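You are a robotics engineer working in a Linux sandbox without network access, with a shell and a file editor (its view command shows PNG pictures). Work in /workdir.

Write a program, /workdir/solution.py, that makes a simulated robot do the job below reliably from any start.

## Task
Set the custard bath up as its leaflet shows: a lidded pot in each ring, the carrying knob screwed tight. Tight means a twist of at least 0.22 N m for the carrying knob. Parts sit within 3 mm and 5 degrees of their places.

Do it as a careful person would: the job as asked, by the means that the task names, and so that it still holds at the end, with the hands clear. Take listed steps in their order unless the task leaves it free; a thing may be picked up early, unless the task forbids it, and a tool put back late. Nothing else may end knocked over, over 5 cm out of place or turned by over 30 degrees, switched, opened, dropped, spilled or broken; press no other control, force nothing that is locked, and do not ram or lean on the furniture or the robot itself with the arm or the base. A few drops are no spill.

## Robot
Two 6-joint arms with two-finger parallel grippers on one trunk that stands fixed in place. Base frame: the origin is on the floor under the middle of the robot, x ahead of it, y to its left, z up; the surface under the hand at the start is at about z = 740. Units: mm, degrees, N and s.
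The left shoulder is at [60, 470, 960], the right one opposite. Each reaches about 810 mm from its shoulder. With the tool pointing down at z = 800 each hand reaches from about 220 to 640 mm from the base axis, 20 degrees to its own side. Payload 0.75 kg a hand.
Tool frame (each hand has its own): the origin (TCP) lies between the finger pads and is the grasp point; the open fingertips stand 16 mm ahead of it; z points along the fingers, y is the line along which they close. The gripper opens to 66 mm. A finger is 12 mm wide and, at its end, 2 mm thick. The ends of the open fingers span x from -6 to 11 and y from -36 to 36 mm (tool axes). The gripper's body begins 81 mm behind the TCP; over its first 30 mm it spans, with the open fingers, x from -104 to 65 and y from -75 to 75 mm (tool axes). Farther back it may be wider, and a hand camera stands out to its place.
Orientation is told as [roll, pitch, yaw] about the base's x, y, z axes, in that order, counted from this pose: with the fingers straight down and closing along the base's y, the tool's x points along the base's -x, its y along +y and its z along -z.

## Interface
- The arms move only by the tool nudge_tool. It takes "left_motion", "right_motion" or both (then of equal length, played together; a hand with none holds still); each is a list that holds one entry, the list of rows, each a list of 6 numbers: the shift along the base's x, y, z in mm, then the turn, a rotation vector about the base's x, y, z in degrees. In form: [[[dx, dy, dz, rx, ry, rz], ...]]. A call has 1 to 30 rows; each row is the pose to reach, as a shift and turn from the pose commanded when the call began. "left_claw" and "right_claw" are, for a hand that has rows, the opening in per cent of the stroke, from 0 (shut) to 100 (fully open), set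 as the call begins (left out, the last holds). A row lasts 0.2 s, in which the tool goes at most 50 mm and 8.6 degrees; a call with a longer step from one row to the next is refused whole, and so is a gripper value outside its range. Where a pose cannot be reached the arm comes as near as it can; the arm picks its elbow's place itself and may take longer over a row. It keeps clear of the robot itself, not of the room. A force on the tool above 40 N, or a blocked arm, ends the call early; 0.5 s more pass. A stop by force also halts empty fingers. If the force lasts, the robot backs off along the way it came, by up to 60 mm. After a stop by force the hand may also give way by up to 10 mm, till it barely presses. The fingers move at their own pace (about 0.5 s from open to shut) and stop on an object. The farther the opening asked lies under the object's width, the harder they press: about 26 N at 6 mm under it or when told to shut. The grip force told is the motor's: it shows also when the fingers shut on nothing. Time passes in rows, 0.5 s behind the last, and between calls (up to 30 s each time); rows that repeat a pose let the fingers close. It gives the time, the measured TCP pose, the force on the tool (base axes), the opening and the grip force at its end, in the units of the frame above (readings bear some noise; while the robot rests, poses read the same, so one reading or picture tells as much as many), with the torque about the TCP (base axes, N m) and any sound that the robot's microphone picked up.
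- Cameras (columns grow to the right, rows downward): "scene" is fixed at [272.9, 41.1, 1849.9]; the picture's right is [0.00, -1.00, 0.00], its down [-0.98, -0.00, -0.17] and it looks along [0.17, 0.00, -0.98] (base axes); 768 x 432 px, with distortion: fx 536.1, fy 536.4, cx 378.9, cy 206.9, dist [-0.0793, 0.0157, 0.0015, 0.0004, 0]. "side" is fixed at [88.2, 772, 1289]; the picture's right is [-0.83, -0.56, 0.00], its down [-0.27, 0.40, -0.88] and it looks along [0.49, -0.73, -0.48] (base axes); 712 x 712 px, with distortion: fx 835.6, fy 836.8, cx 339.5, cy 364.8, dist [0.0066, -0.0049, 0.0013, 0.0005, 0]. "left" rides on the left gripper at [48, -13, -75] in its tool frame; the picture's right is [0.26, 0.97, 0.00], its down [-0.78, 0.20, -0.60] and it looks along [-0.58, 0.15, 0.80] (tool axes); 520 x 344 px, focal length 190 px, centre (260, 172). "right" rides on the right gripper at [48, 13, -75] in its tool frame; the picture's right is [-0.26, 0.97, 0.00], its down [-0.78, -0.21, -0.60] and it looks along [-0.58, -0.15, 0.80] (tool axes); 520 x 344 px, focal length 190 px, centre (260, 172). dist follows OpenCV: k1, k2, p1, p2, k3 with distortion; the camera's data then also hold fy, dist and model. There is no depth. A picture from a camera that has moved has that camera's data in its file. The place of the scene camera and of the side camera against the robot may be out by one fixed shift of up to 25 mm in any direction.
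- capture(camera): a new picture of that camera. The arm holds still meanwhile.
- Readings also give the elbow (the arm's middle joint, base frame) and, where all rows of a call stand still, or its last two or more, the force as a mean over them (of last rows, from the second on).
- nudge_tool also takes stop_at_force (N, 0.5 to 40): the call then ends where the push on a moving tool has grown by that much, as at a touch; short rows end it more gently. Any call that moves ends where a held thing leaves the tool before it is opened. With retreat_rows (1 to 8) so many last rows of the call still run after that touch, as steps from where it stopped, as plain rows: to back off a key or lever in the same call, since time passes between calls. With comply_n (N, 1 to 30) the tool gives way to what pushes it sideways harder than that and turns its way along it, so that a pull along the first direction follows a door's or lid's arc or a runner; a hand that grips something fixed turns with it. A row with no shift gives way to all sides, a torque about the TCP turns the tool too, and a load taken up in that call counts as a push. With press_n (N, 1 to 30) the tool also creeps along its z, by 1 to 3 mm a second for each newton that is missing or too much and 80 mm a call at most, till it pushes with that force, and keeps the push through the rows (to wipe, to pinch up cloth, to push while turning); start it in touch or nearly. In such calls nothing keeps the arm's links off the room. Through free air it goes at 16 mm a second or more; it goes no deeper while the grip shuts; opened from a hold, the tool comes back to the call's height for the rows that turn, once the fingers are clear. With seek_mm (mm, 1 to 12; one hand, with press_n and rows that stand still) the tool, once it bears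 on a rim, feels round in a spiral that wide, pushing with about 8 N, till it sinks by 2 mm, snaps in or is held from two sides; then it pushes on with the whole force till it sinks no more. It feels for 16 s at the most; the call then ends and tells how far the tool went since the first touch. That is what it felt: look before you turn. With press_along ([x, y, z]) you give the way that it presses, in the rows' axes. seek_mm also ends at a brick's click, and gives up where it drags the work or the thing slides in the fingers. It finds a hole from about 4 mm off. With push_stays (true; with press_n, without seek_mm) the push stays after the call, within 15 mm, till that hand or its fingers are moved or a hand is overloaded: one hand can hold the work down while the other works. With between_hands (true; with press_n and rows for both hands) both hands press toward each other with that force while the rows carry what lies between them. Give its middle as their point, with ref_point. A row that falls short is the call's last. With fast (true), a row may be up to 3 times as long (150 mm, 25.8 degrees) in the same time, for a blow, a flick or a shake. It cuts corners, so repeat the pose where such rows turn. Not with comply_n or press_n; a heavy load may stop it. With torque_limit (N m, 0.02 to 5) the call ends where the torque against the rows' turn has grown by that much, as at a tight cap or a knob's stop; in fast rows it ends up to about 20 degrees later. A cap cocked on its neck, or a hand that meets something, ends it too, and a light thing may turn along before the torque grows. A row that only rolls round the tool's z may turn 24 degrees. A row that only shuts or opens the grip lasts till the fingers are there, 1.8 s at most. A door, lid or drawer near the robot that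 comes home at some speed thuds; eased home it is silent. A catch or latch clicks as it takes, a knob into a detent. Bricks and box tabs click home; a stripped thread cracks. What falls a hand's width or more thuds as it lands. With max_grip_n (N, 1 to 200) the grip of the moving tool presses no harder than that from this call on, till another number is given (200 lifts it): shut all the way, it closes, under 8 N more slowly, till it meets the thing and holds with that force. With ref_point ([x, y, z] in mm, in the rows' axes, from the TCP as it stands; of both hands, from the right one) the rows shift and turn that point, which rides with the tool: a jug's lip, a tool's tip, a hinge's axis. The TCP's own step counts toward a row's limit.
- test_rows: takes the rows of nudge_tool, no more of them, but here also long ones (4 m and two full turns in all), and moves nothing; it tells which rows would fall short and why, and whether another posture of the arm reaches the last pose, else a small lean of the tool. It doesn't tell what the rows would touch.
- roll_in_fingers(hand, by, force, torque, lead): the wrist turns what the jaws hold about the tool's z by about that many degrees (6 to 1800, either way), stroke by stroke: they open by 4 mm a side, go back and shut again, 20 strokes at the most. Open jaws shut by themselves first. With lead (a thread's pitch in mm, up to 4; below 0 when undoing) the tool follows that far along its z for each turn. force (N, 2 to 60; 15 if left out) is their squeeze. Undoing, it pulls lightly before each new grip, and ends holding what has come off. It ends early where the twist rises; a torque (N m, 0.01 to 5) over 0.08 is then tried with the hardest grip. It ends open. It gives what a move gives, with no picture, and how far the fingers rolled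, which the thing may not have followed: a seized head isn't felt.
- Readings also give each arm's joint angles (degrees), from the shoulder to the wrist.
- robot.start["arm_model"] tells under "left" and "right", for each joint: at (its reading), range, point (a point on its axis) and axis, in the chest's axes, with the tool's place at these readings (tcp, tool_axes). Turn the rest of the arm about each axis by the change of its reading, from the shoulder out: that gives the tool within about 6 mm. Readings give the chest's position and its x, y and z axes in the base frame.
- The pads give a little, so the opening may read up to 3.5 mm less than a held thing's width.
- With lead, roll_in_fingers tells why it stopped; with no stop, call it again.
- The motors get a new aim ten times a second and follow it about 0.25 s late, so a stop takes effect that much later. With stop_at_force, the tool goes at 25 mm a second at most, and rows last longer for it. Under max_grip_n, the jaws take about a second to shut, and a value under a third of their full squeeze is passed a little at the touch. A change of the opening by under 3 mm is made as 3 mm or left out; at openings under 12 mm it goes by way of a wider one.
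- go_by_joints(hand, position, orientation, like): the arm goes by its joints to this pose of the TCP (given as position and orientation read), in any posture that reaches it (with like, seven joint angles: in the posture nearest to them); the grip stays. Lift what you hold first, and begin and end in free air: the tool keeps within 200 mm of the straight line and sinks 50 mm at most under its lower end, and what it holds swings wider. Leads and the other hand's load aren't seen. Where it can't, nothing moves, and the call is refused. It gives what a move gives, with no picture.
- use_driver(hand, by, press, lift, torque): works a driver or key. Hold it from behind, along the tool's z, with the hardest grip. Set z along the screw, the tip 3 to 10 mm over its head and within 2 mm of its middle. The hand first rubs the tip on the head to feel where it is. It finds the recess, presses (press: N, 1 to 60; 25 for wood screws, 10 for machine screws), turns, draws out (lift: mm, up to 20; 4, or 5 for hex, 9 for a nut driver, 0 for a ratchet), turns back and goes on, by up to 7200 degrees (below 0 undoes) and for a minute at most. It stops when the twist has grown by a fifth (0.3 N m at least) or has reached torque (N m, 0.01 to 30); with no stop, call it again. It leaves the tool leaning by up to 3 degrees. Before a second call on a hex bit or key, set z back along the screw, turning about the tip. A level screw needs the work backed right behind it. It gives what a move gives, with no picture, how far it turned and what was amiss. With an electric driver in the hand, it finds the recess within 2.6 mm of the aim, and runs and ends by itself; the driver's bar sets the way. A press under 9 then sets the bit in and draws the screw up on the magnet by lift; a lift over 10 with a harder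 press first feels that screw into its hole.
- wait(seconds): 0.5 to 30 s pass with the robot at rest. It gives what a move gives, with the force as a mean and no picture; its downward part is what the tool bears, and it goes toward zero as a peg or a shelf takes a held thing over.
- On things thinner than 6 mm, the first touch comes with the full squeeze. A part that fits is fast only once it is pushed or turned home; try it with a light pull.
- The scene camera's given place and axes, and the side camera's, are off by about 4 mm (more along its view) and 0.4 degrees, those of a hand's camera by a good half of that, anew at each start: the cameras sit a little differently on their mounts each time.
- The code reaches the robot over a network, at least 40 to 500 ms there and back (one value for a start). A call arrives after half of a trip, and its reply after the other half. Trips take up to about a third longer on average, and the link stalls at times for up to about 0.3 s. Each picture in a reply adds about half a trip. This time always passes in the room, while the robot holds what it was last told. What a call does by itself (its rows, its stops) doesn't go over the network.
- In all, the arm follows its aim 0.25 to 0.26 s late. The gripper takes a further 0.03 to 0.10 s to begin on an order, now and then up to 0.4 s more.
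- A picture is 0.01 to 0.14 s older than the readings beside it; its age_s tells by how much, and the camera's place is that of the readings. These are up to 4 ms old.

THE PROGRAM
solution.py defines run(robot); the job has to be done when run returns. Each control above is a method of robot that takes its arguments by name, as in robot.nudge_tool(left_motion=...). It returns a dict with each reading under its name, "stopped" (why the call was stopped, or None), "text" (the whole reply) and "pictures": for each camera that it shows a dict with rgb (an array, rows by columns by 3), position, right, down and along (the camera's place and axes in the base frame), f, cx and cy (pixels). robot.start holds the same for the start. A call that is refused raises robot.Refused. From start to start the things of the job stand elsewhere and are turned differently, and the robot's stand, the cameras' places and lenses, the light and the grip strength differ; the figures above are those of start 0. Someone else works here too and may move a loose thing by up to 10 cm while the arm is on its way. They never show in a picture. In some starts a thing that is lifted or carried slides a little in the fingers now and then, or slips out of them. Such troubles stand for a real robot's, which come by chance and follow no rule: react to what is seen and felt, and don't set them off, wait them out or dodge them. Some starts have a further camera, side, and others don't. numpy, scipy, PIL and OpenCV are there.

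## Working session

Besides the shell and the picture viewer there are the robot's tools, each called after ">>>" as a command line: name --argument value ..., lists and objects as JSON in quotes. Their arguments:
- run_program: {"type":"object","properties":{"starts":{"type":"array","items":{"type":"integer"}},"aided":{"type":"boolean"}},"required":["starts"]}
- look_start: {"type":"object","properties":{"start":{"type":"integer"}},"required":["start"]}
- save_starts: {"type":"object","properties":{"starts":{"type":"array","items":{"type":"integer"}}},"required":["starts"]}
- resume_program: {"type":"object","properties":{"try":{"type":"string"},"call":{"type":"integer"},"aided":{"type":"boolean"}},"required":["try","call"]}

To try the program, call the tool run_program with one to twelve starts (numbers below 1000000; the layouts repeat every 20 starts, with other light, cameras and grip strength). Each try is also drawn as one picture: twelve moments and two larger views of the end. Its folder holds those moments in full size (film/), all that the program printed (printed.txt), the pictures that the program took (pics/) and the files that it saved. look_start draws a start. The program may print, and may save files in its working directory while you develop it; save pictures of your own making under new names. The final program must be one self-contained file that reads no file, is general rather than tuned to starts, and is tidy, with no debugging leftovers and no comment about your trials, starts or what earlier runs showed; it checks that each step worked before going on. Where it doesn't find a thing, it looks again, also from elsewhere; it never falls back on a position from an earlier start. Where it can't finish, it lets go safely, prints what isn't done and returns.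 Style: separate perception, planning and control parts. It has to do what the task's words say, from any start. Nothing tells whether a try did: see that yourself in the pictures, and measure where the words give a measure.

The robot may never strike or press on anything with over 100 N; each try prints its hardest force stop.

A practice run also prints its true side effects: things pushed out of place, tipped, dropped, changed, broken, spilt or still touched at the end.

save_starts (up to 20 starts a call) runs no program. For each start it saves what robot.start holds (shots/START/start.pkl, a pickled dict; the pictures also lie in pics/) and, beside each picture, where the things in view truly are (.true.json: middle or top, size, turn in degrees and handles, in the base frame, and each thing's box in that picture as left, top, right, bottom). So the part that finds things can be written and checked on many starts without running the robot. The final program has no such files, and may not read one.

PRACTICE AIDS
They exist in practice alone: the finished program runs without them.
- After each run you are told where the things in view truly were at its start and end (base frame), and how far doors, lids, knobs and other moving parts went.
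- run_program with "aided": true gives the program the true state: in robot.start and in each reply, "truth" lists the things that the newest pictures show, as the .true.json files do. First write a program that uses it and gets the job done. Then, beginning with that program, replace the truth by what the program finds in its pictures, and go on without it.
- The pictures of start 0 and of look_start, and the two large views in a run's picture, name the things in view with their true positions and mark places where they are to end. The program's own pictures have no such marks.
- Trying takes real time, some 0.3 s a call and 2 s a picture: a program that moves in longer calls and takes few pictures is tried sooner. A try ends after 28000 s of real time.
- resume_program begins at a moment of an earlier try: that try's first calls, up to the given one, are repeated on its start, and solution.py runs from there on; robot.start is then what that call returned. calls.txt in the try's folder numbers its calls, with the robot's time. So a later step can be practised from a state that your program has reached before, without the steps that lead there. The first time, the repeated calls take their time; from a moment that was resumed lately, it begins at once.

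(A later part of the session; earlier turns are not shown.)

```bash
cd /workdir && cat src/20_picture.py src/25_search.py
```

```text
# ======================================================================================================
# Perception: pictures, fitting shapes to them, and the estimate of where everything is
# ======================================================================================================

DIRECTIONS = 8

# One finger in the tool frame, y counted outward from half the opening: its straight edges and its convex pieces.
FINGER_EDGES = np.array([[(8.34, .3, 15.77), (16.87, 17.18, -25)], [(8.34, .17, 15.77), (-1.69, -.04, 15.29)],
                         [(-1.69, -.04, 15.29), (-22.39, 5.45, -45)]])
FINGER_PIECES = [np.array(piece, float) for piece in (
    [(8.4, 0, 16), (-1.7, 0, 16), (20, 4.5, -39), (20, 23, -39), (-27, 6.6, -58), (-27, 24, -58)],
    [(x, y, z) for x, z in ((20, -39), (24.5, -46), (26, -51), (24.5, -56), (-27, -58)) for y in (5.5, 24.5)],
    [(x, y, z) for x in (-27, 21) for y in (7, 24.5) for z in (-58, -78)])]


def finger_points(points, side, opening):
    return points * (1, side, 1) + (0, side * opening / 2, 0)


class Picture:
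    """One camera picture with its lens."""

    def __init__(self, shot):
        self.rgb = np.asarray(shot['rgb'], np.float32)
        self.given_pose = Pose(shot['position'], turn(turn_of(np.c_[shot['right'], shot['down'], shot['along']])))
        self.focal = np.array([shot['f'], shot.get('fy', shot['f'])])
        self.centre = np.array([shot['cx'], shot['cy']]) - .5
        self.distortion = shot.get('dist')
        self.clear = np.zeros(self.rgb.shape[:2], np.uint8)
        self.clear[3:-3, 3:-3] = 1
        self._lines = {}

    def project(self, points):
        """Pixels of points given in the camera's frame."""
        flat = points[..., :2] / np.maximum(points[..., 2:], 2.)
        if self.distortion is not None:
            k1, k2, p1, p2, k3 = self.distortion
            x, y = flat[..., 0], flat[..., 1]
            r2 = np.minimum(x * x + y * y, 2.)
            flat = flat * (1 + r2 * (k1 + r2 * (k2 + r2 * k3)))[..., None] + np.stack(
                [2 * p1 * x * y + p2 * (r2 + 2 * x * x), p1 * (r2 + 2 * y * y) + 2 * p2 * x * y], -1)
        return flat * self.focal + self.centre

    def project_edges(self, pose, points, tangents):
        """Pixels and normals of a body's edge points, and how the pixels follow a step of its pose."""
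        places = pose(points)
        pixels = self.project(places)
        by_shift = np.stack([self.project(places + .01 * axis) - pixels for axis in np.eye(3)], -1) / .01
        along = unit(np.einsum('nij,nj->ni', by_shift, tangents @ pose.R.T))
        by_turn = np.cross((places - pose.p)[:, None], by_shift)
        return pixels, along[:, ::-1] * (1, -1), np.concatenate([by_shift, by_turn], -1)

    def cover(self, points, margin=3):
        """Leaves out what lies behind a convex body, given by points in the camera's frame."""
        hull = cv2.convexHull(np.clip(self.project(points), -5000, 5000).round().astype(np.int32))
        cv2.fillConvexPoly(self.clear, hull, 0)
        cv2.polylines(self.clear, [hull], True, 0, 2 * margin)

    def cells(self, pixels):
        """Rows and columns of pixels; those outside the picture land on its border, which is never clear."""
        rows, columns = self.clear.shape
        return (np.clip(pixels[..., 1] + .5, 0, rows - 1).astype(np.intp),
                np.clip(pixels[..., 0] + .5, 0, columns - 1).astype(np.intp))

    def shows(self, points):
        return self.clear[self.cells(self.project(points))] > 0

    def line_strength(self, pixels, normals, slack):
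        """From 0 to 1: how clearly a line with that normal passes within `slack` pixels of each pixel."""
        if not self._lines:
            smooth = cv2.GaussianBlur(self.rgb, (0, 0), .6)
            gx, gy = (cv2.Scharr(smooth, cv2.CV_32F, *order) / 32 for order in ((1, 0), (0, 1)))
            xx, xy, yy = (gx * gx).sum(2), (gx * gy).sum(2), (gy * gy).sum(2)
            slopes = np.float32([np.sqrt(np.maximum(c * c * xx + 2 * c * s * xy + s * s * yy, 0))
                                 for c, s, _ in map(heading, np.arange(DIRECTIONS) * np.pi / DIRECTIONS)])
            excess = np.maximum(slopes - 1.5 * np.roll(slopes, DIRECTIONS // 2, 0), 0)
            self._lines[0] = excess ** 2 / (excess ** 2 + 8 ** 2)
        if slack not in self._lines:
            disc = cv2.getStructuringElement(cv2.MORPH_ELLIPSE, (2 * slack + 1,) * 2)
            self._lines[slack] = np.array([cv2.GaussianBlur(cv2.dilate(layer, disc), (0, 0), .5 * slack)
                                           for layer in self._lines[0]])
        direction = np.round(np.arctan2(normals[..., 1], normals[..., 0]) / np.pi * DIRECTIONS).astype(int)
        rows, columns = self.cells(pixels)
        return np.where(self.clear[rows, columns], self._lines[slack][direction % DIRECTIONS, rows, columns], .25)

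    def nearest_lines(self, pixels, normals, reach):
        """How far along each normal the best line within `reach` lies, and from 0 to 1 how clear it is."""
        steps = np.arange(-reach - 1, reach + 1.01, .25)
        across = pixels[:, None] + normals[:, None] * steps[:, None]
        along = (normals[:, ::-1] * (1, -1))[:, None]
        colours = sum(cv2.remap(self.rgb, np.float32(across + k * along), None, cv2.INTER_CUBIC,
                                borderMode=cv2.BORDER_REPLICATE) for k in (-1, 0, 1)) / 3
        slope = norm(colours[:, 6:] - colours[:, :-6])
        before, middle, after, steps = slope[:, :-2], slope[:, 1:-1], slope[:, 2:], steps[4:-4]
        peaks = middle * ((middle > before) & (middle >= after))
        best = np.arange(len(pixels)), (np.minimum(peaks, 50) * np.exp(-1.4 * (steps / reach) ** 2)).argmax(1)
        bend = np.minimum(before[best] - 2 * middle[best] + after[best], -1e-6)
        offsets = steps[best[1]] + .25 * np.clip(.5 * (before[best] - after[best]) / bend, -1, 1)
        return offsets, np.clip((peaks[best] - 8) / 16, 0, 1) * self.clear[self.cells(pixels)]


def spread_evenly(sizes, count):
    """Picks `count` places along pieces of these sizes: the number of each one's piece and how far along it."""
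    ends = np.cumsum(sizes)
    marks = (np.arange(count) + .5) * np.sum(sizes) / max(count, 1)
    pieces = np.searchsorted(ends, marks)
    return pieces, 1 - (ends[pieces] - marks) / sizes[pieces]


def unhidden(points, bodies):
    """Which points can be seen past the bodies, given as (mesh, pose); all in the camera's frame."""
    seen = np.ones(len(points), bool)
    for mesh, pose in bodies:
        back = pose.inverse
        seen[seen] = ~mesh.hides(back.p, back(points[seen]))
    return seen


def outline_samples(picture, mesh, pose, most):
    """Points and tangents along the lines by which a mesh on its own would show."""
    edges = mesh.edges[mesh.outline(pose.inverse.p)]
    rays = unit(pose(edges))
    lengths = norm(rays[:, 1] - rays[:, 0]) * picture.focal[0]
    pieces, along = spread_evenly(lengths, int(min(lengths.sum() / 2, most)))
    tangents = edges[pieces, 1] - edges[pieces, 0]
    points = edges[pieces, 0] + tangents * along[:, None]
    seen = unhidden(pose(points), [(mesh, pose)])
    return points[seen], unit(tangents[seen])


def edge_samples(picture, mesh, pose, others):
    """Those of the outline's samples that the picture shows past the other bodies, and their share of all."""
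    points, tangents = outline_samples(picture, mesh, pose, 320)
    seen = picture.shows(pose(points))
    seen[seen] = unhidden(pose(points[seen]), others)
    return points[seen], tangents[seen], seen.sum() / max(len(seen), 1)


def face_samples(mesh, pose, count=90):
    """Points on the faces that a mesh turns to the camera, and their materials."""
    rays = pose.inverse.p - mesh.centres
    faces, _ = spread_evenly(np.maximum((unit(rays) * mesh.areas).sum(1), 0) / norm(rays) ** 2, count)
    along = (.15 + .7 * (np.arange(count) * .618 % 1))[:, None]
    points = mesh.faces[faces, :2].mean(1) * (1 - along) + mesh.faces[faces, 2:].mean(1) * along
    seen = unhidden(pose(points), [(mesh, pose)])
    return points[seen], mesh.materials[faces[seen]]


@dataclass
class Fit:
    """A body's pose in a camera's frame. The edges cost (step' weight step) / 2 - pull' step for a step from it."""
    pose: Pose
    weight: np.ndarray
    pull: np.ndarray
    support: float      # the share of the edge points that lie on a line
    surprise: float     # the distance from the expected pose, in standard deviations

    @property
    def merit(self):
        return self.support - .005 * self.surprise ** 2


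def coarse_steps(picture, pose, covariance, points, tangents, count=3):
    """The likeliest steps from an expected pose that bring the edge points near lines, and how near."""
    pixels, normals, motion = picture.project_edges(pose, points, tangents)
    common = motion.mean(0)
    spread = common @ covariance @ common.T + .1 * np.eye(2)
    gain = covariance @ common.T @ np.linalg.inv(spread)
    across = np.einsum('ni,nij->nj', normals, motion)
    left_over = np.einsum('ni,ij,nj->n', across, covariance - gain @ common @ covariance, across)
    slack = int(np.clip(1.5 * np.sqrt(max(left_over.mean(), 0)), 1, 4))
    reach = int(np.clip(3.5 * np.sqrt(spread.diagonal().max()), 2, 70))
    axis = np.arange(-reach, reach + 1, 1 + reach // 30)
    shifts = np.stack(np.meshgrid(axis, axis), -1)
    few = slice(None, None, 1 + len(points) // 120)
    places = pixels[few] + np.einsum('nij,abj->abni', motion[few] @ gain, shifts)
    score = picture.line_strength(places, normals[few], slack).mean(2)
    score = np.float32(score - .004 * np.einsum('abi,ij,abj->ab', shifts, np.linalg.inv(spread), shifts))
    peaks = (score == cv2.dilate(score, np.ones((3, 3)))) & (score > score.max() - .12)
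    return [gain @ shift for shift in shifts[peaks][np.argsort(-score[peaks])[:count]]], slack


def refine(picture, expected, covariance, points, tangents, step, slack):
    """Draws the edge points onto the nearest lines, beginning at `step` from the expected pose."""
    prior = np.linalg.inv(covariance)
    for reach in [slack + 3, slack + 2, slack + 2] + [3] * (slack - 1) + [2, 2]:
        pose = expected.moved(step)
        pixels, normals, motion = picture.project_edges(pose, points, tangents)
        offsets, clearness = picture.nearest_lines(pixels, normals, reach)
        # Light and blur shift or swell all of a body's lines together; three more unknowns stand for that.
        swell = np.tanh(((pixels - pixels.mean(0)) * normals).sum(1) / 3)
        rows = np.c_[np.einsum('ni,nij->nj', normals, motion), normals, swell]
        change = np.zeros(9)
        for _ in range(4):
            trust = clearness / (1 + ((offsets - rows @ change) / (reach / 3)) ** 2) ** 2 / .6 ** 2
            weight = rows.T @ (rows * trust[:, None]) + np.diag([0] * 6 + [1 / .2 ** 2] * 3)
            pull = rows.T @ (trust * offsets)
            change = np.linalg.solve(weight + np.pad(prior, (0, 3)), pull - np.pad(prior @ step, (0, 3)))
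        step = step + change[:6]
    shared = weight[:6, 6:] @ np.linalg.inv(weight[6:, 6:])
    in_sight = max(picture.clear[picture.cells(pixels)].sum(), .6 * len(points))
    support = (np.minimum(2 * clearness, 1) * (abs(offsets - rows @ change) < .8)).sum() / in_sight
    return Fit(pose, weight[:6, :6] - shared @ weight[6:, :6], pull[:6] - shared @ pull[6:], support,
               np.sqrt(step @ prior @ step))


def fit_mesh(picture, mesh, expected, covariance, others, least_share):
    """Fits a mesh to the picture near its expected pose. Gives None if too little of it is in sight."""
    points, tangents, share = edge_samples(picture, mesh, expected, others)
    if len(points) < 14 or share < least_share:
        return None
    steps, slack = coarse_steps(picture, expected, covariance, points, tangents)
    fits = []
    for step in steps:
        if norm(step[:3]) > 1.5:
            points, tangents, share = edge_samples(picture, mesh, expected.moved(step), others)
        if len(points) >= 14 and share > max(least_share, .35 * (norm(step[:3]) > 8)):
            fits.append(refine(picture, expected, covariance, points, tangents, step, slack))
    return max(fits, key=lambda fit: fit.merit, default=None)


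def fit_fingers(picture, mount, opening):
    """Fits the fingers' edges; the fit's pose is that of the tool in the frame of its camera."""
    edges = np.concatenate([finger_points(FINGER_EDGES, side, opening) for side in (1, -1)])
    tangents = edges[:, 1] - edges[:, 0]
    pieces, along = spread_evenly(norm(tangents), 120)
    points = edges[pieces, 0] + tangents[pieces] * (.05 + .9 * along[:, None])
    expected = mount.inverse
    root = carry_step(np.eye(3), expected.p) * [1.6, 1.6, 3.2, .15 * DEG, .15 * DEG, .3 * DEG]
    model = (picture, expected, root @ root.T, points, unit(tangents[pieces]))
    steps, slack = coarse_steps(*model)
    return max((refine(*model, step, slack + 3) for step in steps), key=lambda fit: fit.support)
# A colour is told by its brightness against the wood, red over green and green over blue, all as logarithms.
# Each material has a usual colour and a spread about it.
COLOURS = {
    'steel': ((.3, .04, .04), (.45, .08, .11)), 'black': ((-.8, .04, .02), (.3, .12, .15)),
    'white': ((.5, .07, .08), (.3, .08, .11)), 'cream': ((.45, .05, .1), (.25, .07, .09)),
    'clay': ((-.2, .42, .35), (.35, .12, .16)), 'custard': ((.1, .19, .61), (.3, .09, .13)),
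    'red': ((-.25, .88, .2), (.45, .22, .16)), 'blue': ((-.3, -.12, -.2), (.45, .18, .15)),
    'wood': ((0, .23, .31), (.4, .07, .07))}

SPREAD_ON_DISC = np.array([heading(2.4 * i) * np.sqrt(i / 80) for i in range(1, 81)])


def log_colours(rgb):
    logs = np.log(rgb + 6)
    colours = np.stack([logs.mean(2), logs[..., 0] - logs[..., 1], logs[..., 1] - logs[..., 2]], -1)
    wood = (abs(colours[..., 1] - .3) < .17) & (abs(colours[..., 2] - .36) < .16)
    colours[..., 0] -= np.median(colours[..., 0][wood] if wood.mean() > .02 else colours[..., 0])
    return colours


@dataclass
class Sighting:
    pose: Pose
    score: float


class Searcher:
    """Looks through one picture for upright parts, by their lines and colours."""

    def __init__(self, picture, camera):
        self.picture, self.camera = picture, camera
        self.colours = colours = log_colours(picture.rgb)
        self.likeness = {material: np.where(picture.clear, 30 / (30 + norm((colours - usual) / spread) ** 4), .3)
                         for material, (usual, spread) in COLOURS.items()}

    def _cells(self, points):
        return self.picture.cells(self.picture.project(self.camera.inverse(points)))

    def accept_ground(self, place, radius):
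        """Within this circle a part may stand on anything; elsewhere it has bare wood around it."""
        rows, columns = self._cells([place + radius * heading(a) for a in np.arange(0, 360, 15) * DEG])
        cv2.fillConvexPoly(self.likeness['wood'], np.c_[columns, rows].astype(np.int32), 1.)

    def roughness(self, place, radius):
        """About zero where a level disc shows nothing but bare wood of one shade."""
        cells = self._cells(place + SPREAD_ON_DISC * radius)
        return self.colours[cells].std(0).sum() + 1 - self.likeness['wood'][cells].mean()

    def scores(self, kind, pose, shifts):
        """From 0 to 1: how well the picture shows such a part at the pose, moved by each of the level shifts."""
        seen = self.camera.inverse @ pose
        moves = shifts @ self.camera.R[:2]
        if seen.p[2] < 25:
            return np.zeros(len(shifts))

        def spots(points, tangents):
            pixels, normals, motion = self.picture.project_edges(seen, points, tangents)
            return pixels + np.einsum('nij,sj->sni', motion[..., :3], moves, optimize=True), normals

        lines = self.picture.line_strength(*spots(*outline_samples(self.picture, kind.mesh, seen, 100)), 1)
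        points, materials = face_samples(kind.mesh, seen, 60)
        rows, columns = self.picture.cells(spots(points, points)[0])
        groups = {material: materials == material for material in set(materials)}
        colour = np.average([self.likeness[m][rows[:, g], columns[:, g]].mean(1) for m, g in groups.items()],
                            axis=0, weights=[np.sqrt(g.sum()) for g in groups.values()])
        ground = SPREAD_ON_DISC * (kind.radius + 14)
        ground = ground[unhidden(seen(ground), [(kind.mesh, seen)])]
        bare = self.likeness['wood'][self.picture.cells(spots(ground, ground)[0])].sum(1) / max(len(ground), 1)
        return (lines.sum(1) / max(lines.shape[1], 1)) ** .6 * colour ** .4 * (.3 + .7 * bare) ** (len(ground) / 100)

    def _best_in_tile(self, kind, middle, size, yaws):
        step = 1.4 * norm(middle - self.camera.p) / self.picture.focal[0]
        axis = np.linspace(-size / 2, size / 2, max(int(size / step) + 1, 5))
        shifts = np.stack(np.meshgrid(axis, axis), -1).reshape(-1, 2)
        scores = np.array([self.scores(kind, Pose(middle, turn_z(yaw)), shifts) for yaw in yaws])
        yaw, shift = np.unravel_index(scores.argmax(), scores.shape)
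        return Sighting(Pose(middle + np.r_[shifts[shift], 0], turn_z(yaws[yaw])), scores.max())

    def find(self, kind, middle, half_size):
        """Sightings of a kind of part on a level rectangle, the best first."""
        size = min(.2 * norm(middle - self.camera.p), 2 * kind.radius + 10)
        xs, ys = (size * np.arange(-round(half / size), round(half / size) + 1) for half in half_size)
        yaws = np.arange(0, kind.period, 10 * DEG) if kind is HOLDER else [0.]
        rough = [self._best_in_tile(kind, middle + (x, y, 0), size, yaws) for x in xs for y in ys]
        yaws = np.arange(0, kind.period + 1e-6, 4 * DEG)
        fine = [self._best_in_tile(kind, sighting.pose.p, min(size / 5, 8), yaws)
                for sighting in sorted(rough, key=lambda s: -s.score)[:4 if kind.period else 16]]
        kept = []
        for sighting in sorted(fine, key=lambda s: -s.score):
            if all(norm(sighting.pose.p - other.pose.p) > 1.5 * kind.radius for other in kept):
                kept.append(sighting)
        return kept
```

```bash
cd /workdir && cat src/30_estimate.py src/35_eyes.py
```

```text
# How far an arm's readings may be from the truth: joint offsets, bending under the arm's weight, the hand's
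# seat on the wrist, the shoulder's place, and a rest that changes as the arm moves.
JOINT_OFFSETS, BENDING, HAND_SEAT, ARM_SEAT, REST = (slice(6 * i, 6 * i + 6) for i in range(5))
ARM_DOUBT = np.r_[np.array([.6, .6, .6, 2, 2, 2]) * DEG, np.array([0, .3, .5, 1, 1, 0]) * DEG,
                  [1.5] * 3, [1 * DEG] * 3, [3] * 3, [.3 * DEG] * 3, [.7] * 3, [.15 * DEG] * 3]


def doubt(sideways, height, tilt, yaw):
    """Standard deviations of a pose; the angles are given in degrees."""
    return np.array([sideways, sideways, height, tilt * DEG, tilt * DEG, yaw * DEG])


FIT_NOISE = np.diag(doubt(.15, .2, .25, .25) ** 2)


class Part:
    """One thing of the job. Its anchor is a pose in the base frame, or in the frame of the hand that holds it."""

    def __init__(self, kind, slots):
        self.kind, self.slots = kind, slots
        self.anchor, self.hand = Pose(), None
        self.lost = True        # where it is isn't known
        self.fitted = False     # it is in its place in the bath


class Estimate:
    """A Kalman filter over the errors of both arms' readings and the poses of all parts."""

    def __init__(self):
        self.mean, self.covariance = np.zeros(0), np.zeros((0, 0))
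        self.arm_slots = {hand: self._extend(ARM_DOUBT) for hand in HANDS}
        self.joints, self.openings, self.mounts = {}, {}, {}
        self.parts = [Part(kind, self._extend(np.zeros(6))) for kind, count in STOCK.items() for _ in range(count)]
        self.scene_camera = Part(None, self._extend(doubt(14, 14, 0, .5)))

    def _extend(self, deviations):
        slots = np.arange(len(deviations)) + len(self.mean)
        self.mean = np.pad(self.mean, (0, len(slots)))
        self.covariance = np.pad(self.covariance, (0, len(slots)))
        self.covariance[slots, slots] = deviations ** 2
        return slots

    # -- the arms

    def note_reading(self, hand, joints, opening):
        if hand in self.joints:
            step = tool_at(hand, self.joints[hand]).step_to(tool_at(hand, joints))
            kept = np.exp(-norm(step[:3]) / 200 - norm(step[3:]) / (50 * DEG))
            slots = self.arm_slots[hand][REST]
            self.mean[slots] *= kept
            self.covariance[slots] *= kept
            self.covariance[:, slots] *= kept
            self.covariance[slots, slots] += (1 - kept ** 2) * ARM_DOUBT[REST] ** 2
        self.joints[hand], self.openings[hand] = joints, opening

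    def note_load(self, hand, share=1.):
        """The load on a hand has changed, and so has the way the arm bends."""
        slots = self.arm_slots[hand][REST]
        self.covariance[slots, slots] += (share * ARM_DOUBT[REST]) ** 2

    def tool(self, hand, joints=None):
        """Where the tool truly is at these joint readings, or at the latest."""
        joints = self.joints[hand] if joints is None else joints
        errors = self.mean[self.arm_slots[hand]]
        pose = tool_at(hand, joints + errors[JOINT_OFFSETS] + errors[BENDING] * weight_torques(hand, joints))
        seat = Pose(SHOULDER[hand]).moved(errors[ARM_SEAT]) @ Pose(-SHOULDER[hand])
        return (seat @ pose @ Pose().moved(errors[HAND_SEAT])).moved(errors[REST])

    def joints_to_reach(self, hand, goal):
        """The joint readings at which the tool truly is at `goal`."""
        joints = joints_for(hand, goal)
        for _ in range(3):
            joints = joints_for(hand, tool_at(hand, joints).moved(self.tool(hand, joints).step_to(goal)))
        return joints

    def riding(self, hand, point):
        """How the step of a point that rides with the tool follows from the unknowns."""
        tool, joints = self.tool(hand), self.joints[hand]
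        by_joint = arm_jacobian(hand, joints)
        rows = np.zeros((6, len(self.mean)))
        rows[:, self.arm_slots[hand]] = carry_step(np.eye(3), point - tool.p) @ np.c_[
            by_joint, by_joint * weight_torques(hand, joints), carry_step(tool.R, np.zeros(3)),
            carry_step(np.eye(3), tool.p - SHOULDER[hand]), np.eye(6)]
        return rows

    def camera(self, hand):
        return self.tool(hand) @ self.mounts[hand]

    # -- the parts

    @property
    def known(self):
        return [part for part in self.parts if not part.lost]

    @property
    def bath(self):
        return [part for part in self.parts if part.fitted or part.kind is PAN]

    def first(self, kind):
        return next(part for part in self.parts if part.kind is kind)

    def following(self, base, point):
        """How the step of a point that is fixed to a standing part follows from the unknowns."""
        rows = np.zeros((6, len(self.mean)))
        rows[:, base.slots] = carry_step(np.eye(3), point - self.pose(base).p)
        return rows

    def put(self, part, pose, deviations, follows=None, hand=None):
        """Starts a part's estimate afresh at a pose in the base frame.

        `follows` tells how that pose's error depends on the other unknowns. From now on the part rides with `hand`.
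        """
        frame = self.tool(hand).inverse if hand else Pose()
        part.anchor, part.hand, part.lost = frame @ pose, hand, False
        self.mean[part.slots] = 0
        self.covariance[part.slots] = self.covariance[:, part.slots] = 0
        if follows is not None:
            self.covariance[part.slots] = follows @ self.covariance
            self.covariance[:, part.slots] = self.covariance @ follows.T
        self.loosen([part], deviations)

    def shift(self, parts, shift):
        for part in parts:
            part.anchor = part.anchor.shifted(shift)

    def loosen(self, parts, deviations, pivot=None):
        """The parts may have moved together by so much, in the axes of `pivot` and about its origin."""
        pivot = pivot or Pose(self.pose(parts[0]).p)
        root = np.zeros((len(self.mean), 6))
        for part in parts:
            frame = self.tool(part.hand).R.T if part.hand else np.eye(3)
            root[part.slots] = carry_step(frame @ pivot.R, frame @ (self.pose(part).p - pivot.p)) * deviations
        self.covariance += root @ root.T

    def grip(self, part):
        """The pose of a held part in the tool's frame."""
        return part.anchor.moved(self.mean[part.slots])

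    def pose(self, part):
        return self.tool(part.hand) @ self.grip(part) if part.hand else self.grip(part)

    # -- pictures from the hands

    def _seen_from(self, hand, part):
        """A part's pose in the frame of a hand's camera, and how its step follows from the unknowns."""
        camera, pose = self.camera(hand), self.pose(part)
        rows = -self.riding(hand, pose.p)
        rows[:, part.slots] = np.eye(6)
        if part.hand:
            rows += self.riding(part.hand, pose.p)
            rows[:, part.slots] = carry_step(self.tool(part.hand).R, np.zeros(3))
        return camera.inverse @ pose, carry_step(camera.R.T, np.zeros(3)) @ rows

    def bodies(self, camera, but=()):
        return [(part.kind.mesh, camera.inverse @ self.pose(part)) for part in self.known if part not in but]

    def _fit(self, hand, picture, part):
        """The best fit of a part from several starting poses along its most doubtful turn; None if out of sight."""
        expected, rows = self._seen_from(hand, part)
        if expected.p[2] < 20 or norm(expected.p) > 250 + 3 * part.kind.radius:
            return None
        covariance = rows @ self.covariance @ rows.T + np.diag(doubt(.3, .3, .2, .2) ** 2)
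        visible_turns = expected.R[:, :3 if part.kind.period else 2]
        variances, axes = np.linalg.eigh(visible_turns.T @ covariance[3:, 3:] @ visible_turns)
        stride = covariance[:, 3:] @ visible_turns @ axes[:, -1] / variances[-1] * 6 * DEG
        count = min(int(2 * np.sqrt(variances[-1]) / (6 * DEG)), 4)
        others = self.bodies(self.camera(hand), [part])
        least_share = .15 if part.hand or part in self.bath else .4
        for mesh in [part.kind.mesh] + [POST_END] * (part.kind is PAN and self.first(TRIVET).hand == hand):
            fits = [fit_mesh(picture, mesh, expected.moved(stride * k), covariance, others, least_share)
                    for k in range(-count, count + 1)]
            if any(fits):
                return max(filter(None, fits), key=lambda fit: fit.merit)
        return None

    def _absorb(self, hand, part, fit):
        before = self.mean
        for _ in range(3):
            expected, rows = self._seen_from(hand, part)
            shared = self.covariance @ rows.T
            gain = shared @ np.linalg.inv(np.eye(6) + fit.weight @ (rows @ shared + FIT_NOISE))
            wanted = expected.step_to(fit.pose) + rows @ (self.mean - before)
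            self.mean = before + gain @ (fit.pull + fit.weight @ wanted)
        self.covariance -= gain @ fit.weight @ shared.T
        self.covariance = (self.covariance + self.covariance.T) / 2

    def cover_fingers(self, hand, picture):
        for piece, side in itertools.product(FINGER_PIECES, (1, -1)):
            picture.cover(self.mounts[hand].inverse(finger_points(piece, side, self.openings[hand])))

    def observe(self, hand, picture, parts):
        """Corrects the estimate by a picture from a hand.

        Gives for each of the parts that is in sight whether it was found about where it was expected.
        """
        found = {}
        waiting = sorted(parts, key=lambda part: -part.kind.radius / norm(self._seen_from(hand, part)[0].p))
        for least_support in (.7, .55):
            for part in waiting:
                fit = self._fit(hand, picture, part)
                if fit is not None:
                    found[part] = fit.support > least_support and fit.surprise < 5
                    if found[part]:
                        self._absorb(hand, part, fit)
            waiting = [part for part in waiting if not found.get(part)]
        return found

    def seek(self, hand, picture, parts, deviations, pivot=None):
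        """Looks farther afield for parts that may have moved together. Gives whether any of them was found."""
        before = self.covariance.copy()
        self.loosen(parts, deviations, pivot)
        if any(self.observe(hand, picture, parts).values()):
            return True
        self.covariance = before
        return False
TABLE_MIDDLE, TABLE_HALF = np.array([460., 0., 0.]), (270, 560)
LEAST_SCORE = {PAN: .52, TRIVET: .58, LID: .57, SLEEVE: .55, POT: .56, KNOB: .65, HOLDER: .3}


class Eyes:
    """Takes the pictures and keeps the estimate true to them."""

    def __init__(self, robot, estimate):
        self.robot, self.estimate = robot, estimate
        self.overview = None

    def _picture(self, camera):
        return Picture(self.robot.capture(camera=camera)['pictures'][camera])

    def _hand_picture(self, hand):
        picture = self._picture(hand)
        self.estimate.cover_fingers(hand, picture)
        return picture

    def calibrate(self, hand):
        """Finds how a hand's camera sits, from the fingers in its picture."""
        picture = self._picture(hand)
        mount = tool_at(hand, self.estimate.joints[hand]).inverse @ picture.given_pose
        fit = fit_fingers(picture, mount, self.estimate.openings[hand])
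        self.estimate.mounts[hand] = fit.pose.inverse
        return fit.support > .8

    def look(self, hand, *groups):
        """Takes a picture from a hand. Gives for each group of parts, which move as one, whether it is seen."""
        estimate, picture = self.estimate, self._hand_picture(hand)
        pinch = estimate.tool(hand) @ Pose(PAD)
        for part in estimate.parts:
            if part.hand == hand:
                estimate.loosen([part], np.r_[.5, .1, .5, np.array([.5, 1.2, .4]) * DEG], pinch)
        found = estimate.observe(hand, picture, estimate.known)

        def seen(group):
            if any(map(found.get, group)):
                return True
            if group[0].hand:
                return estimate.seek(hand, picture, group, np.r_[3, .3, 3, np.array([3, 12, 2]) * DEG], pinch)
            return estimate.seek(hand, picture, group, doubt(5, 0, 0, 4))

        return [seen(group) for group in groups]

    def view_scene(self):
        picture, camera = self._picture('scene'), self.estimate.scene_camera
        camera.anchor = picture.given_pose
        self.overview = Searcher(picture, self.estimate.pose(camera))

    def in_pan(self, place):
        pan = self.estimate.first(PAN)
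        return not pan.lost and norm((place - self.estimate.pose(pan).p)[:2]) < PAN.radius

    def overview_shows(self, part):
        place = self.estimate.pose(part).p
        return any(sighting.score > LEAST_SCORE[part.kind] and norm(sighting.pose.p - place) < 14
                   for sighting in self.overview.find(part.kind, place, (0, 0)))

    def search_overview(self):
        self._search(self.overview, TABLE_MIDDLE, TABLE_HALF,
                     lambda point: self.estimate.following(self.estimate.scene_camera, point))

    def search_below(self, hand):
        camera = self.estimate.camera(hand)
        ray = camera.R @ (0, -.45, 1)
        middle = (camera.p + ray * (BOARD_Z - camera.p[2]) / ray[2]) * (1, 1, 0)
        self._search(Searcher(self._hand_picture(hand), camera), middle, (170, 170),
                     lambda point: self.estimate.riding(hand, point))

    def _search(self, searcher, middle, half_size, follows):
        """Looks for the lost parts. `follows` tells how a point's error depends on that of the camera."""
        estimate = self.estimate
        for kind in STOCK:
            lost = [part for part in estimate.parts if part.lost and part.kind is kind]
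            level = TABLE_Z if kind is PAN else BOARD_Z
            for sighting in searcher.find(kind, middle + UP * level, half_size) if lost else []:
                place = sighting.pose.p
                free = all(norm((place - estimate.pose(part).p)[:2]) > .7 * (kind.radius + part.kind.radius)
                           for part in estimate.known)
                if lost and free and sighting.score > LEAST_SCORE[kind]:
                    rows, ray = follows(place), place - searcher.camera.p
                    rows[:3] -= np.outer(ray / ray[2], rows[2])
                    rows[3:5] = 0
                    self._place(lost.pop(), sighting.pose, rows)

    def _place(self, part, pose, follows):
        estimate = self.estimate
        if part.kind is not PAN:
            estimate.put(part, pose, doubt(4, 4, .3, {HOLDER: 5, KNOB: 13}.get(part.kind, 0)), follows)
            return
        change = pose @ estimate.pose(part).inverse
        estimate.put(part, pose, doubt(4, .3, .1, 4), follows)
        for rider in estimate.bath[1:]:
            moved = change @ estimate.pose(rider)
            estimate.put(rider, moved, doubt(1, .5, .3, 1), estimate.following(part, moved.p))
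```

```bash
cd /workdir && cat src/40_planning.py src/50_control.py
```

```text
# ======================================================================================================
# Planning: grips, postures and paths
# ======================================================================================================

LONGEST_REACH = 584.                # from shoulder to wrist; nearer to full stretch the force reading runs wild
CLEAR_Z = 905.                      # a tool this high is above everything
ROLL_PAD = np.array([0., 0., 6.])   # where the pads cross the axis of the wrist's roll
LENS = np.array([48., 13., -75.])
CAMERA_AXES = np.array([(-.26, .97, 0), (-.78, -.21, -.6), (-.58, -.15, .8)])
# The right hand's gripper body, bracket and camera in its tool frame; the left hand is its mirror image.
BODY_POINTS = np.array(
    [(x, y, z) for x in (-27, 0, 24) for y in range(-75, 76, 15) for z in (-81, -111)]
    + [(x, y, z) for x, z in ((-104, -96), (-85, -103), (-60, -112), (-120, -130)) for y in (-24, 0, 24)]
    + [LENS + (x, y, z) @ CAMERA_AXES for x in (-9, 0, 9) for y in (-9, 9) for z in (1, -17)], float)
FINGER_OUTLINE = np.array([np.add(tip, np.subtract(root, tip) * share) for share in np.linspace(0, 1, 8)
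                           for tip, root in (((8.4, 1, 16), (26, 6, -51)), ((8.4, 2, 16), (22, 25, -43)),
                                             ((-1.7, 1, 16), (-27, 7, -58)), ((-1.7, 2, 16), (-22, 25, -43)))])


class Trouble(Exception):
    """A step didn't work out."""


def rest_joints(hand):
    return joints_for(hand, Pose(SHOULDER[hand] + (200, 0, -10), FINGERS_DOWN))


def body_outline(hand):
    return BODY_POINTS * (1, -SIDE[hand], 1)


def sight_line(hand):
    return np.linspace(PAD, LENS * (1, -SIDE[hand], 1), 7)


def finger_outline(opening):
    return np.concatenate([finger_points(FINGER_OUTLINE, side, opening) for side in (1, -1)])


def foot_outline(kind):
    return np.array([heading(a) * r for r in np.linspace(kind.radius, 0, int(kind.radius / 15) + 2)
                     for a in np.linspace(0, 2 * np.pi, int(r / 2) + 2)])


def approach_opening(kind):
    return min(kind.grip_width + 22, FULL_OPENING)


def release_opening(kind):
    return kind.grip_width + 14


class Obstacles:
    """The room that some parts take, as upright tubes."""

    def __init__(self, kinds_and_poses):
        self.tubes = np.array([np.r_[pose((x, y, top)), inner, outer] for kind, pose in kinds_and_poses
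                               for x, y, inner, outer, top in kind.columns]).reshape(-1, 5)

    @classmethod
    def of(cls, estimate, but=()):
        return cls([(part.kind, estimate.pose(part)) for part in estimate.known if part not in but])

    def _offsets(self, points):
        """For each point and tube: how far beside it and how far above it the point lies."""
        away = norm(points[:, None, :2] - self.tubes[:, :2])
        return np.maximum(away - self.tubes[:, 4], self.tubes[:, 3] - away), points[:, 2:] - self.tubes[:, 2]

    def gap(self, points):
        return np.maximum(*self._offsets(points)).min(initial=100)

    def lift_needed(self, points, beside, above):
        aside, height = self._offsets(points)
        return np.where(aside < beside, above - height, -np.inf).max(initial=-np.inf)


def room_gap(points):
    """How far points stay from the table, the robot's own stand and the leaflet at the back."""
    x, _, z = points.T
    return np.min([z - TABLE_Z, np.maximum(x - 180, z - 835), 705 + .4 * (z - TABLE_Z) - x])


def posture_cost(hand, tool):
    joints, reach = joints_for(hand, tool), norm(wrist_vector(hand, tool))
    margin = np.minimum(joints - JOINT_LOW, JOINT_HIGH - joints).min()
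    if reach > LONGEST_REACH or margin < 10 * DEG or joints[4] < 18 * DEG:
        return np.inf
    return ((max(reach - 545, 0) / 30) ** 2 + (max(25 * DEG - margin, 0) / (15 * DEG)) ** 2
            + (max(35 * DEG - joints[4], 0) / (15 * DEG)) ** 2 + (joints[3] / (70 * DEG)) ** 2 + .02 * joints[5] ** 2)


def crowding_cost(gap):
    return np.inf if gap < 2 else (max(16 - gap, 0) / 7) ** 2


def cheapest(choices, complaint):
    """Of choices that each begin with their cost, the rest of the best."""
    cost, *rest = min(choices, key=lambda choice: choice[0], default=[np.inf])
    if cost == np.inf:
        raise Trouble(complaint)
    return rest if len(rest) > 1 else rest[0]


@dataclass(frozen=True)
class Hold:
    """A part in a hand; `grip` is the part's pose in the tool frame."""
    hand: str
    kind: Kind
    grip: Pose

    @classmethod
    def leaning(cls, hand, kind, lean, camera_ahead, pad=PAD):
        """The hold in which the fingers lean towards the part's x and `pad` lies on the part's axis."""
        axes = tool_axes(0, lean, camera_ahead)
        return cls(hand, kind, Pose(UP * kind.grip_height - axes @ pad, axes).inverse)

    def tool(self, place, yaw):
        """The tool's pose when the part stands upright at `place`."""
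        return Pose(place, turn_z(yaw)) @ self.grip.inverse

    def cost(self, place, yaw, obstacles, rise, opening):
        """How awkward it is to hold the part there and to take it up and down by `rise`."""
        tool = self.tool(place, yaw)
        cost = (posture_cost(self.hand, tool) + posture_cost(self.hand, tool.shifted(UP * rise))) / 2
        if cost == np.inf:
            return cost
        if self.kind in (POT, LID):
            cost += (max(25 - obstacles.gap(tool(sight_line(self.hand)[3:])), 0) / 12) ** 2
        body, itself = tool(body_outline(self.hand)), Obstacles([(self.kind, Pose(place))])
        return (cost + crowding_cost(min(obstacles.gap(body), itself.gap(body), room_gap(body)))
                + crowding_cost(obstacles.gap(tool(finger_outline(opening)) + UP * 6)))

    def best_yaw(self, pose, obstacles, rise, opening):
        """The least cost at a pose, and its yaw; any yaw will do unless the part is square."""
        yaws = pose.yaw + np.arange(4) * np.pi / 2 if self.kind is HOLDER else np.arange(0, 360, 10) * DEG
        return min((self.cost(pose.p, yaw, obstacles, rise, opening), yaw) for yaw in yaws)


def holds_for(kind):
    """The ways to hold a kind of part, each with a cost. A lean lets the camera look through a part's bore."""
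    best_lean, ahead = (20, True) if kind in (TRIVET, SLEEVE) else (0, False)
    weight = 8 if kind is TRIVET else 1
    return [(Hold.leaning(hand, kind, lean * DEG, side), weight * ((lean - best_lean) ** 2 / 400 + .5 * (side != ahead)))
            for hand in HANDS for lean in range(0, 56, 5) for side in (False, True) if lean or not side]


def rolling_holds(kind):
    """The holds in which the wrist's roll turns a part about its own axis."""
    return [(Hold.leaning(hand, kind, 0, False, ROLL_PAD), 0) for hand in HANDS]


def grip_choices(holds, start, end, rise, obstacles):
    """Cost, hold and yaw of each way to take a part at `start` so that it can be let down by `rise` to `end`."""
    choices = []
    for hold, cost in holds:
        taking, yaw = hold.best_yaw(start, obstacles, 50, approach_opening(hold.kind))
        if taking < np.inf:
            cost += taking + hold.best_yaw(end, obstacles, rise, release_opening(hold.kind))[0]
            choices += [(cost, hold, yaw)] * bool(cost < np.inf)
    return choices


def choose_rim_grip(start, end, obstacles):
    """The hold and yaw in which to pinch the pan's near wall, so that a finger draws it from `start` to `end`."""
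    way = unit(end - start)
    inward = way * np.sign(way[0])
    choices = []
    for hand, lean, ahead, quarter in itertools.product(HANDS, range(0, 51, 5), (False, True), (1, -1)):
        yaw = bearing(inward) + quarter * np.pi / 2
        side = tool_axes(yaw, 0, ahead)[:, 1] @ inward
        hold = Hold.leaning(hand, PAN, lean * DEG, ahead, PAD + (0, side * WALL_RADIUS, 0))
        cost = sum(hold.cost(place, yaw, obstacles, 50, approach_opening(PAN)) for place in (start, end))
        choices.append((cost + (lean / 30) ** 2, hold, yaw))
    return cheapest(choices, 'no hand can draw the pan near')


def choose_push(start, end, obstacles):
    """The hold and yaw in which both open fingers lie against the pan's wall and push it from `start` to `end`."""
    yaw, choices = bearing(end - start), []
    for hand, lean in itertools.product(HANDS, np.arange(5, 31, 5) * DEG):
        hold = Hold.leaning(hand, PAN, lean, True, PAD + PAN.radius * tool_axes(0, lean, True)[0])
        choices.append((sum(hold.cost(place, yaw, obstacles, 50, FULL_OPENING)
                            for place in (start - 12 * heading(yaw), end)), hold, yaw))
    return cheapest(choices, 'no hand can push the pan')


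def headroom(hand, tool):
    """How far a tool can go straight up."""
    wrist = wrist_vector(hand, tool)
    return max(np.sqrt(max((LONGEST_REACH + 6) ** 2 - norm(wrist[:2]) ** 2, 0)) - wrist[2], 0)


def raised(hand, joints, z):
    """The posture with the shoulder turned back until the tool is at least that high."""
    joints = joints.copy()
    while tool_at(hand, joints).p[2] < z:
        joints[1] -= .25 * DEG
    return joints


def travel_postures(hand, start, end, obstacles):
    """Postures by which an empty hand gets from one posture to another, over everything on the table."""
    points = np.r_[body_outline(hand), finger_outline(FULL_OPENING), finger_outline(25)]
    for z in range(860, 1060, 20):
        first, last = raised(hand, start, z), raised(hand, end, z)
        swept = np.concatenate([tool_at(hand, first + (last - first) * s)(points) for s in np.linspace(0, 1, 25)])
        if obstacles.gap(swept) > 24 and room_gap(swept) > 10:
            break
    return [first, last, end]


def search_postures(hand):
    """Postures from which a hand's camera sees its half of the table."""
    return [joints_for(hand, Pose(SHOULDER[hand] + reach * heading(-SIDE[hand] * angle * DEG) - 10 * UP,
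                                  tool_axes(-SIDE[hand] * angle * DEG, 20 * DEG)))
            for reach, angle in ((380, 10), (540, 10), (540, 40), (380, 45))]


def carry_path(hold, start, end, obstacles):
    """Tool poses that take a held part from one pose to another, upright and no higher than it has to go."""
    hand, body = hold.hand, body_outline(hold.hand)
    points = np.r_[foot_outline(hold.kind), hold.grip.inverse(np.r_[body, finger_outline(hold.kind.grip_width)])]
    way = (end.p - start.p) * (1, 1, 0)
    aside = np.cross(UP, unit(way))
    choices = []
    for extra, bow, late in itertools.product((0, 1, -1), (0, 50, -50, 100, -100), (1, 3)):
        spin = wrap(end.yaw - start.yaw) + extra * 2 * np.pi
        shares = np.linspace(0, 1, int(max((norm(way) + late * abs(bow)) / 14, abs(spin) / (6 * DEG))) + 3)
        stations = [Pose(start.p + way * s + aside * bow * np.sin(np.pi * s ** late), turn_z(start.yaw + spin * s))
                    for s in shares]
        rolls = np.array([joints_for(hand, pose @ hold.grip.inverse)[5] for pose in stations])
        if abs(np.diff(rolls)).max() > 1 or abs(rolls).max() > JOINT_HIGH[5] - 5 * DEG:
            continue
        margins = [8 + min(norm((pose.p - start.p)[:2]), norm((pose.p - end.p)[:2]), 48) / 6 for pose in stations]
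        needs = np.array([max(pose.p[2] + obstacles.lift_needed(pose(points), margin, 15), BOARD_Z + 20)
                          for pose, margin in zip(stations, margins)])
        needs[0], needs[-1] = max(needs[0], start.p[2]), max(needs[-1], end.p[2])
        heights = np.minimum(np.maximum.accumulate(needs), np.maximum.accumulate(needs[::-1])[::-1])
        apart = abs(np.subtract.outer(np.arange(len(shares)), np.arange(len(shares))))
        heights = (heights - 12 * np.maximum(apart - 1, 0)).max(1)
        tools = [pose.at_height(z) @ hold.grip.inverse for pose, z in zip(stations, heights)]
        if all(norm(wrist_vector(hand, t)) < LONGEST_REACH + 8 and room_gap(t(body)) > 0 for t in tools):
            choices.append((heights.max() + len(tools), tools))
    tools = cheapest(choices, f'there is no way to carry the {hold.kind.name}')
    return gentle_rows([start @ hold.grip.inverse] + tools + [end @ hold.grip.inverse])


def gentle_rows(corners):
    """Poses along a path, one a row, in steps that are short at both ends."""
    poses = [pose for a, b in zip(corners, corners[1:]) for pose in poses_between(a, b, 1, .35 * DEG)]
    rows, done = [], 0
    while done < len(poses):
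        done += min(4 + done // 2, 2 + (len(poses) - done) // 3, 18)
        rows.append(poses[min(done, len(poses)) - 1])
    return rows


def pan_lane_gap(pan_pose, spot, obstacles):
    """How near the pan comes to anything as it slides to a spot."""
    outline = np.array([(x, y, 0) + heading(a) * outer for x, y, _, outer, _ in PAN.columns
                        for a in np.linspace(0, 2 * np.pi, 40)])
    stations = poses_between(pan_pose, Pose(spot, pan_pose.R), 15, 1)
    return obstacles.gap(np.concatenate([pose(outline) for pose in stations]))


def work_spot(pan_pose, obstacles):
    """A place between the arms, where both reach all of the pan, that it can be slid to."""
    spots = [np.array([342., y, TABLE_Z]) for y in range(-60, 41, 10)]
    return min(spots, key=lambda spot: abs(spot[1] + 15) + 6 * max(20 - pan_lane_gap(pan_pose, spot, obstacles), 0))


def resting_spots(hold, obstacles, roughness):
    """Bare places, the best first, at which a part can stand and be taken in this hold."""
    choices = []
    for x, y in itertools.product(range(280, 561, 35), range(120, 441, 35)):
        place = np.array([x, SIDE[hold.hand] * y, TABLE_Z])
        cost, _ = hold.best_yaw(Pose(place), obstacles, 50, approach_opening(hold.kind))
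        room = obstacles.gap(place[None]) - hold.kind.radius
        choices.append((cost + crowding_cost(room - 30) + 20 * roughness(place, hold.kind.radius + 30), place))
    return [place for cost, place in sorted(choices, key=lambda choice: choice[0]) if cost < np.inf]
# ======================================================================================================
# Control: moving the soft arms to where they should truly be
# ======================================================================================================

READ_SIGNS = {'left': np.array([-1, 1, 1, -1, 1, -1]), 'right': np.ones(6)}
LONGEST_ROW, WIDEST_ROW, WIDEST_ROLL = 49., 8.4 * DEG, 23.5 * DEG
# How far each joint stays behind its aim: by friction, and for each unit of the arm's weight by sag and more friction.
FRICTION = np.array([.11, .39, .22, .09, .15, .17]) * DEG
LOAD_SAG = np.array([0, -.59, -.55, -.35, -.4, 0]) * DEG
LOAD_FRICTION = np.array([0, .26, .18, .1, .3, 0]) * DEG


def reading_of(reply, hand):
    axes = Rotation.from_euler('xyz', reply[hand + '_orientation'], degrees=True).as_matrix() @ FINGERS_DOWN
    return Pose(reply[hand + '_position'], axes)


class Rig:
    """The link to the robot. Every reply passes through here and keeps the estimate up to date."""

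    def __init__(self, robot, estimate):
        self.robot, self.estimate = robot, estimate
        self._note(robot.start)

    def _note(self, reply):
        self.readings = reply
        for hand in HANDS:
            self.estimate.note_reading(hand, joints_for(hand, reading_of(reply, hand)), reply[hand + '_gripper_width'])

    def call(self, name, **arguments):
        self._note(getattr(self.robot, name)(**arguments))
        return self.readings


class Arm:
    """One arm. A joint sags under the arm's weight and stops short by its friction, so each aim leads by both."""

    def __init__(self, rig, hand):
        self.rig, self.estimate, self.hand = rig, rig.estimate, hand
        self.aim = reading_of(rig.readings, hand)
        self.friction, self.sag = FRICTION.copy(), np.zeros(6)

    @property
    def joints(self):
        return self.estimate.joints[self.hand]

    @property
    def tool(self):
        return self.estimate.tool(self.hand)

    @property
    def opening(self):
        return self.estimate.openings[self.hand]

    @property
    def twist(self):
        """The torque, in N m, that resists a roll about the tool's z."""
        return -self.tool.R[:, 2] @ self.rig.readings[self.hand + '_ft_torque']

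    def _lead(self, joints, sense=0):
        """The aim at which the joints come to these readings, if they arrive in this sense."""
        load = weight_torques(self.hand, joints)
        lead = self.sag + LOAD_SAG * load + sense * (self.friction + LOAD_FRICTION * abs(load))
        return np.clip(joints + lead, JOINT_LOW, JOINT_HIGH)

    def start_at(self, joints):
        """Goes to a posture by an absolute order, after which the robot's own aim is known."""
        self.aim = tool_at(self.hand, joints)
        angles = Rotation.from_matrix(self.aim.R @ FINGERS_DOWN).as_euler('xyz', degrees=True)
        self.rig.call('go_by_joints', hand=self.hand, position=self.aim.p.tolist(), orientation=angles.tolist(),
                      like=np.insert(joints * READ_SIGNS[self.hand] / DEG, 2, 0).tolist())

    def send(self, aims, opening=None, **options):
        """Runs through the aims; gives why the robot stopped early, or None."""
        rows = []
        for start, end in zip([self.aim] + aims, aims):
            only_rolls = norm(end.p - start.p) + norm(end.R[:, 2] - start.R[:, 2]) < 1e-6
            rows += poses_between(start, end, LONGEST_ROW, WIDEST_ROLL if only_rolls else WIDEST_ROW)
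        if opening is not None:
            options[self.hand + '_claw'] = float(np.clip(100 * opening / FULL_OPENING, 0, 100))
        for first in range(0, len(rows), 20):
            batch = rows[first:first + 20]
            motion = [(self.aim.step_to(pose) / np.repeat([1, DEG], 3)).tolist() for pose in batch]
            reply = self.rig.call('nudge_tool', **{self.hand + '_motion': [motion]}, **options)
            self.aim = batch[-1]
            if reply['stopped'] or 'out of reach' in reply['text']:
                self.start_at(self._lead(self.joints))
                return reply['stopped'] or 'out of reach'
        return None

    def follow(self, path, free=True, **options):
        """Moves through a path of joint readings and ends with slack joints, which then don't creep.

        A move through free air also improves the figures for sag and friction.
        """
        start, aims, sense = self.joints, [], np.zeros(6)
        for before, joints in zip([start] + path, path):
            sense = np.clip(sense + (joints - before) / (.05 * DEG), -1, 1)
            aims.append(self._lead(joints, sense))
        aims += [aims[-1], self._lead(path[-1])]
        stopped = self.send([tool_at(self.hand, joints) for joints in aims], **options)
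        if free and not stopped:
            short = np.clip(path[-1] - self.joints, -.5 * DEG, .5 * DEG)
            self.sag += .12 * short
            self.friction = np.maximum(self.friction + .07 * short * sense, 0)
        return stopped

    def through(self, poses, **options):
        """Moves the tool through true poses, one a row."""
        return self.follow([self.estimate.joints_to_reach(self.hand, pose) for pose in poses], **options)

    def line(self, goal, pace=12., **options):
        """Moves the tool straight to a true pose, by `pace` mm a row."""
        return self.through(poses_between(self.tool, goal, pace, 5 * DEG), **options)

    def swing(self, joints, pace=30.):
        """Turns all joints evenly to new readings."""
        count = int(np.max(abs(joints - self.joints) * JOINT_LEVERS) / pace) + 2
        return self.follow([self.joints + (joints - self.joints) * share for share in eased(count)])

    def haul(self, goal, strain):
        """Moves a load that drags. `strain` is how far the joints lag under it; gives the new lag."""
        path = [self.estimate.joints_to_reach(self.hand, pose) + strain
                for pose in poses_between(self.tool, goal, 6, 5 * DEG)]
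        self.follow(path, free=False)
        return np.clip(path[-1] - self.joints, -12 * DEG, 12 * DEG)

    def roll(self, angle, pace, **options):
        """Turns the wrist's last joint alone, by `pace` a row."""
        count = int(abs(angle) / pace) + 1
        return self.send([self.aim @ Pose(R=turn_z(angle * (i + 1) / count)) for i in range(count)], **options)

    def slacken(self):
        """Stops pressing on whatever the tool touches."""
        self.send([tool_at(self.hand, self._lead(self.joints))] * 2)

    def set_fingers(self, opening):
        self.send([self.aim] * 4, opening)
```

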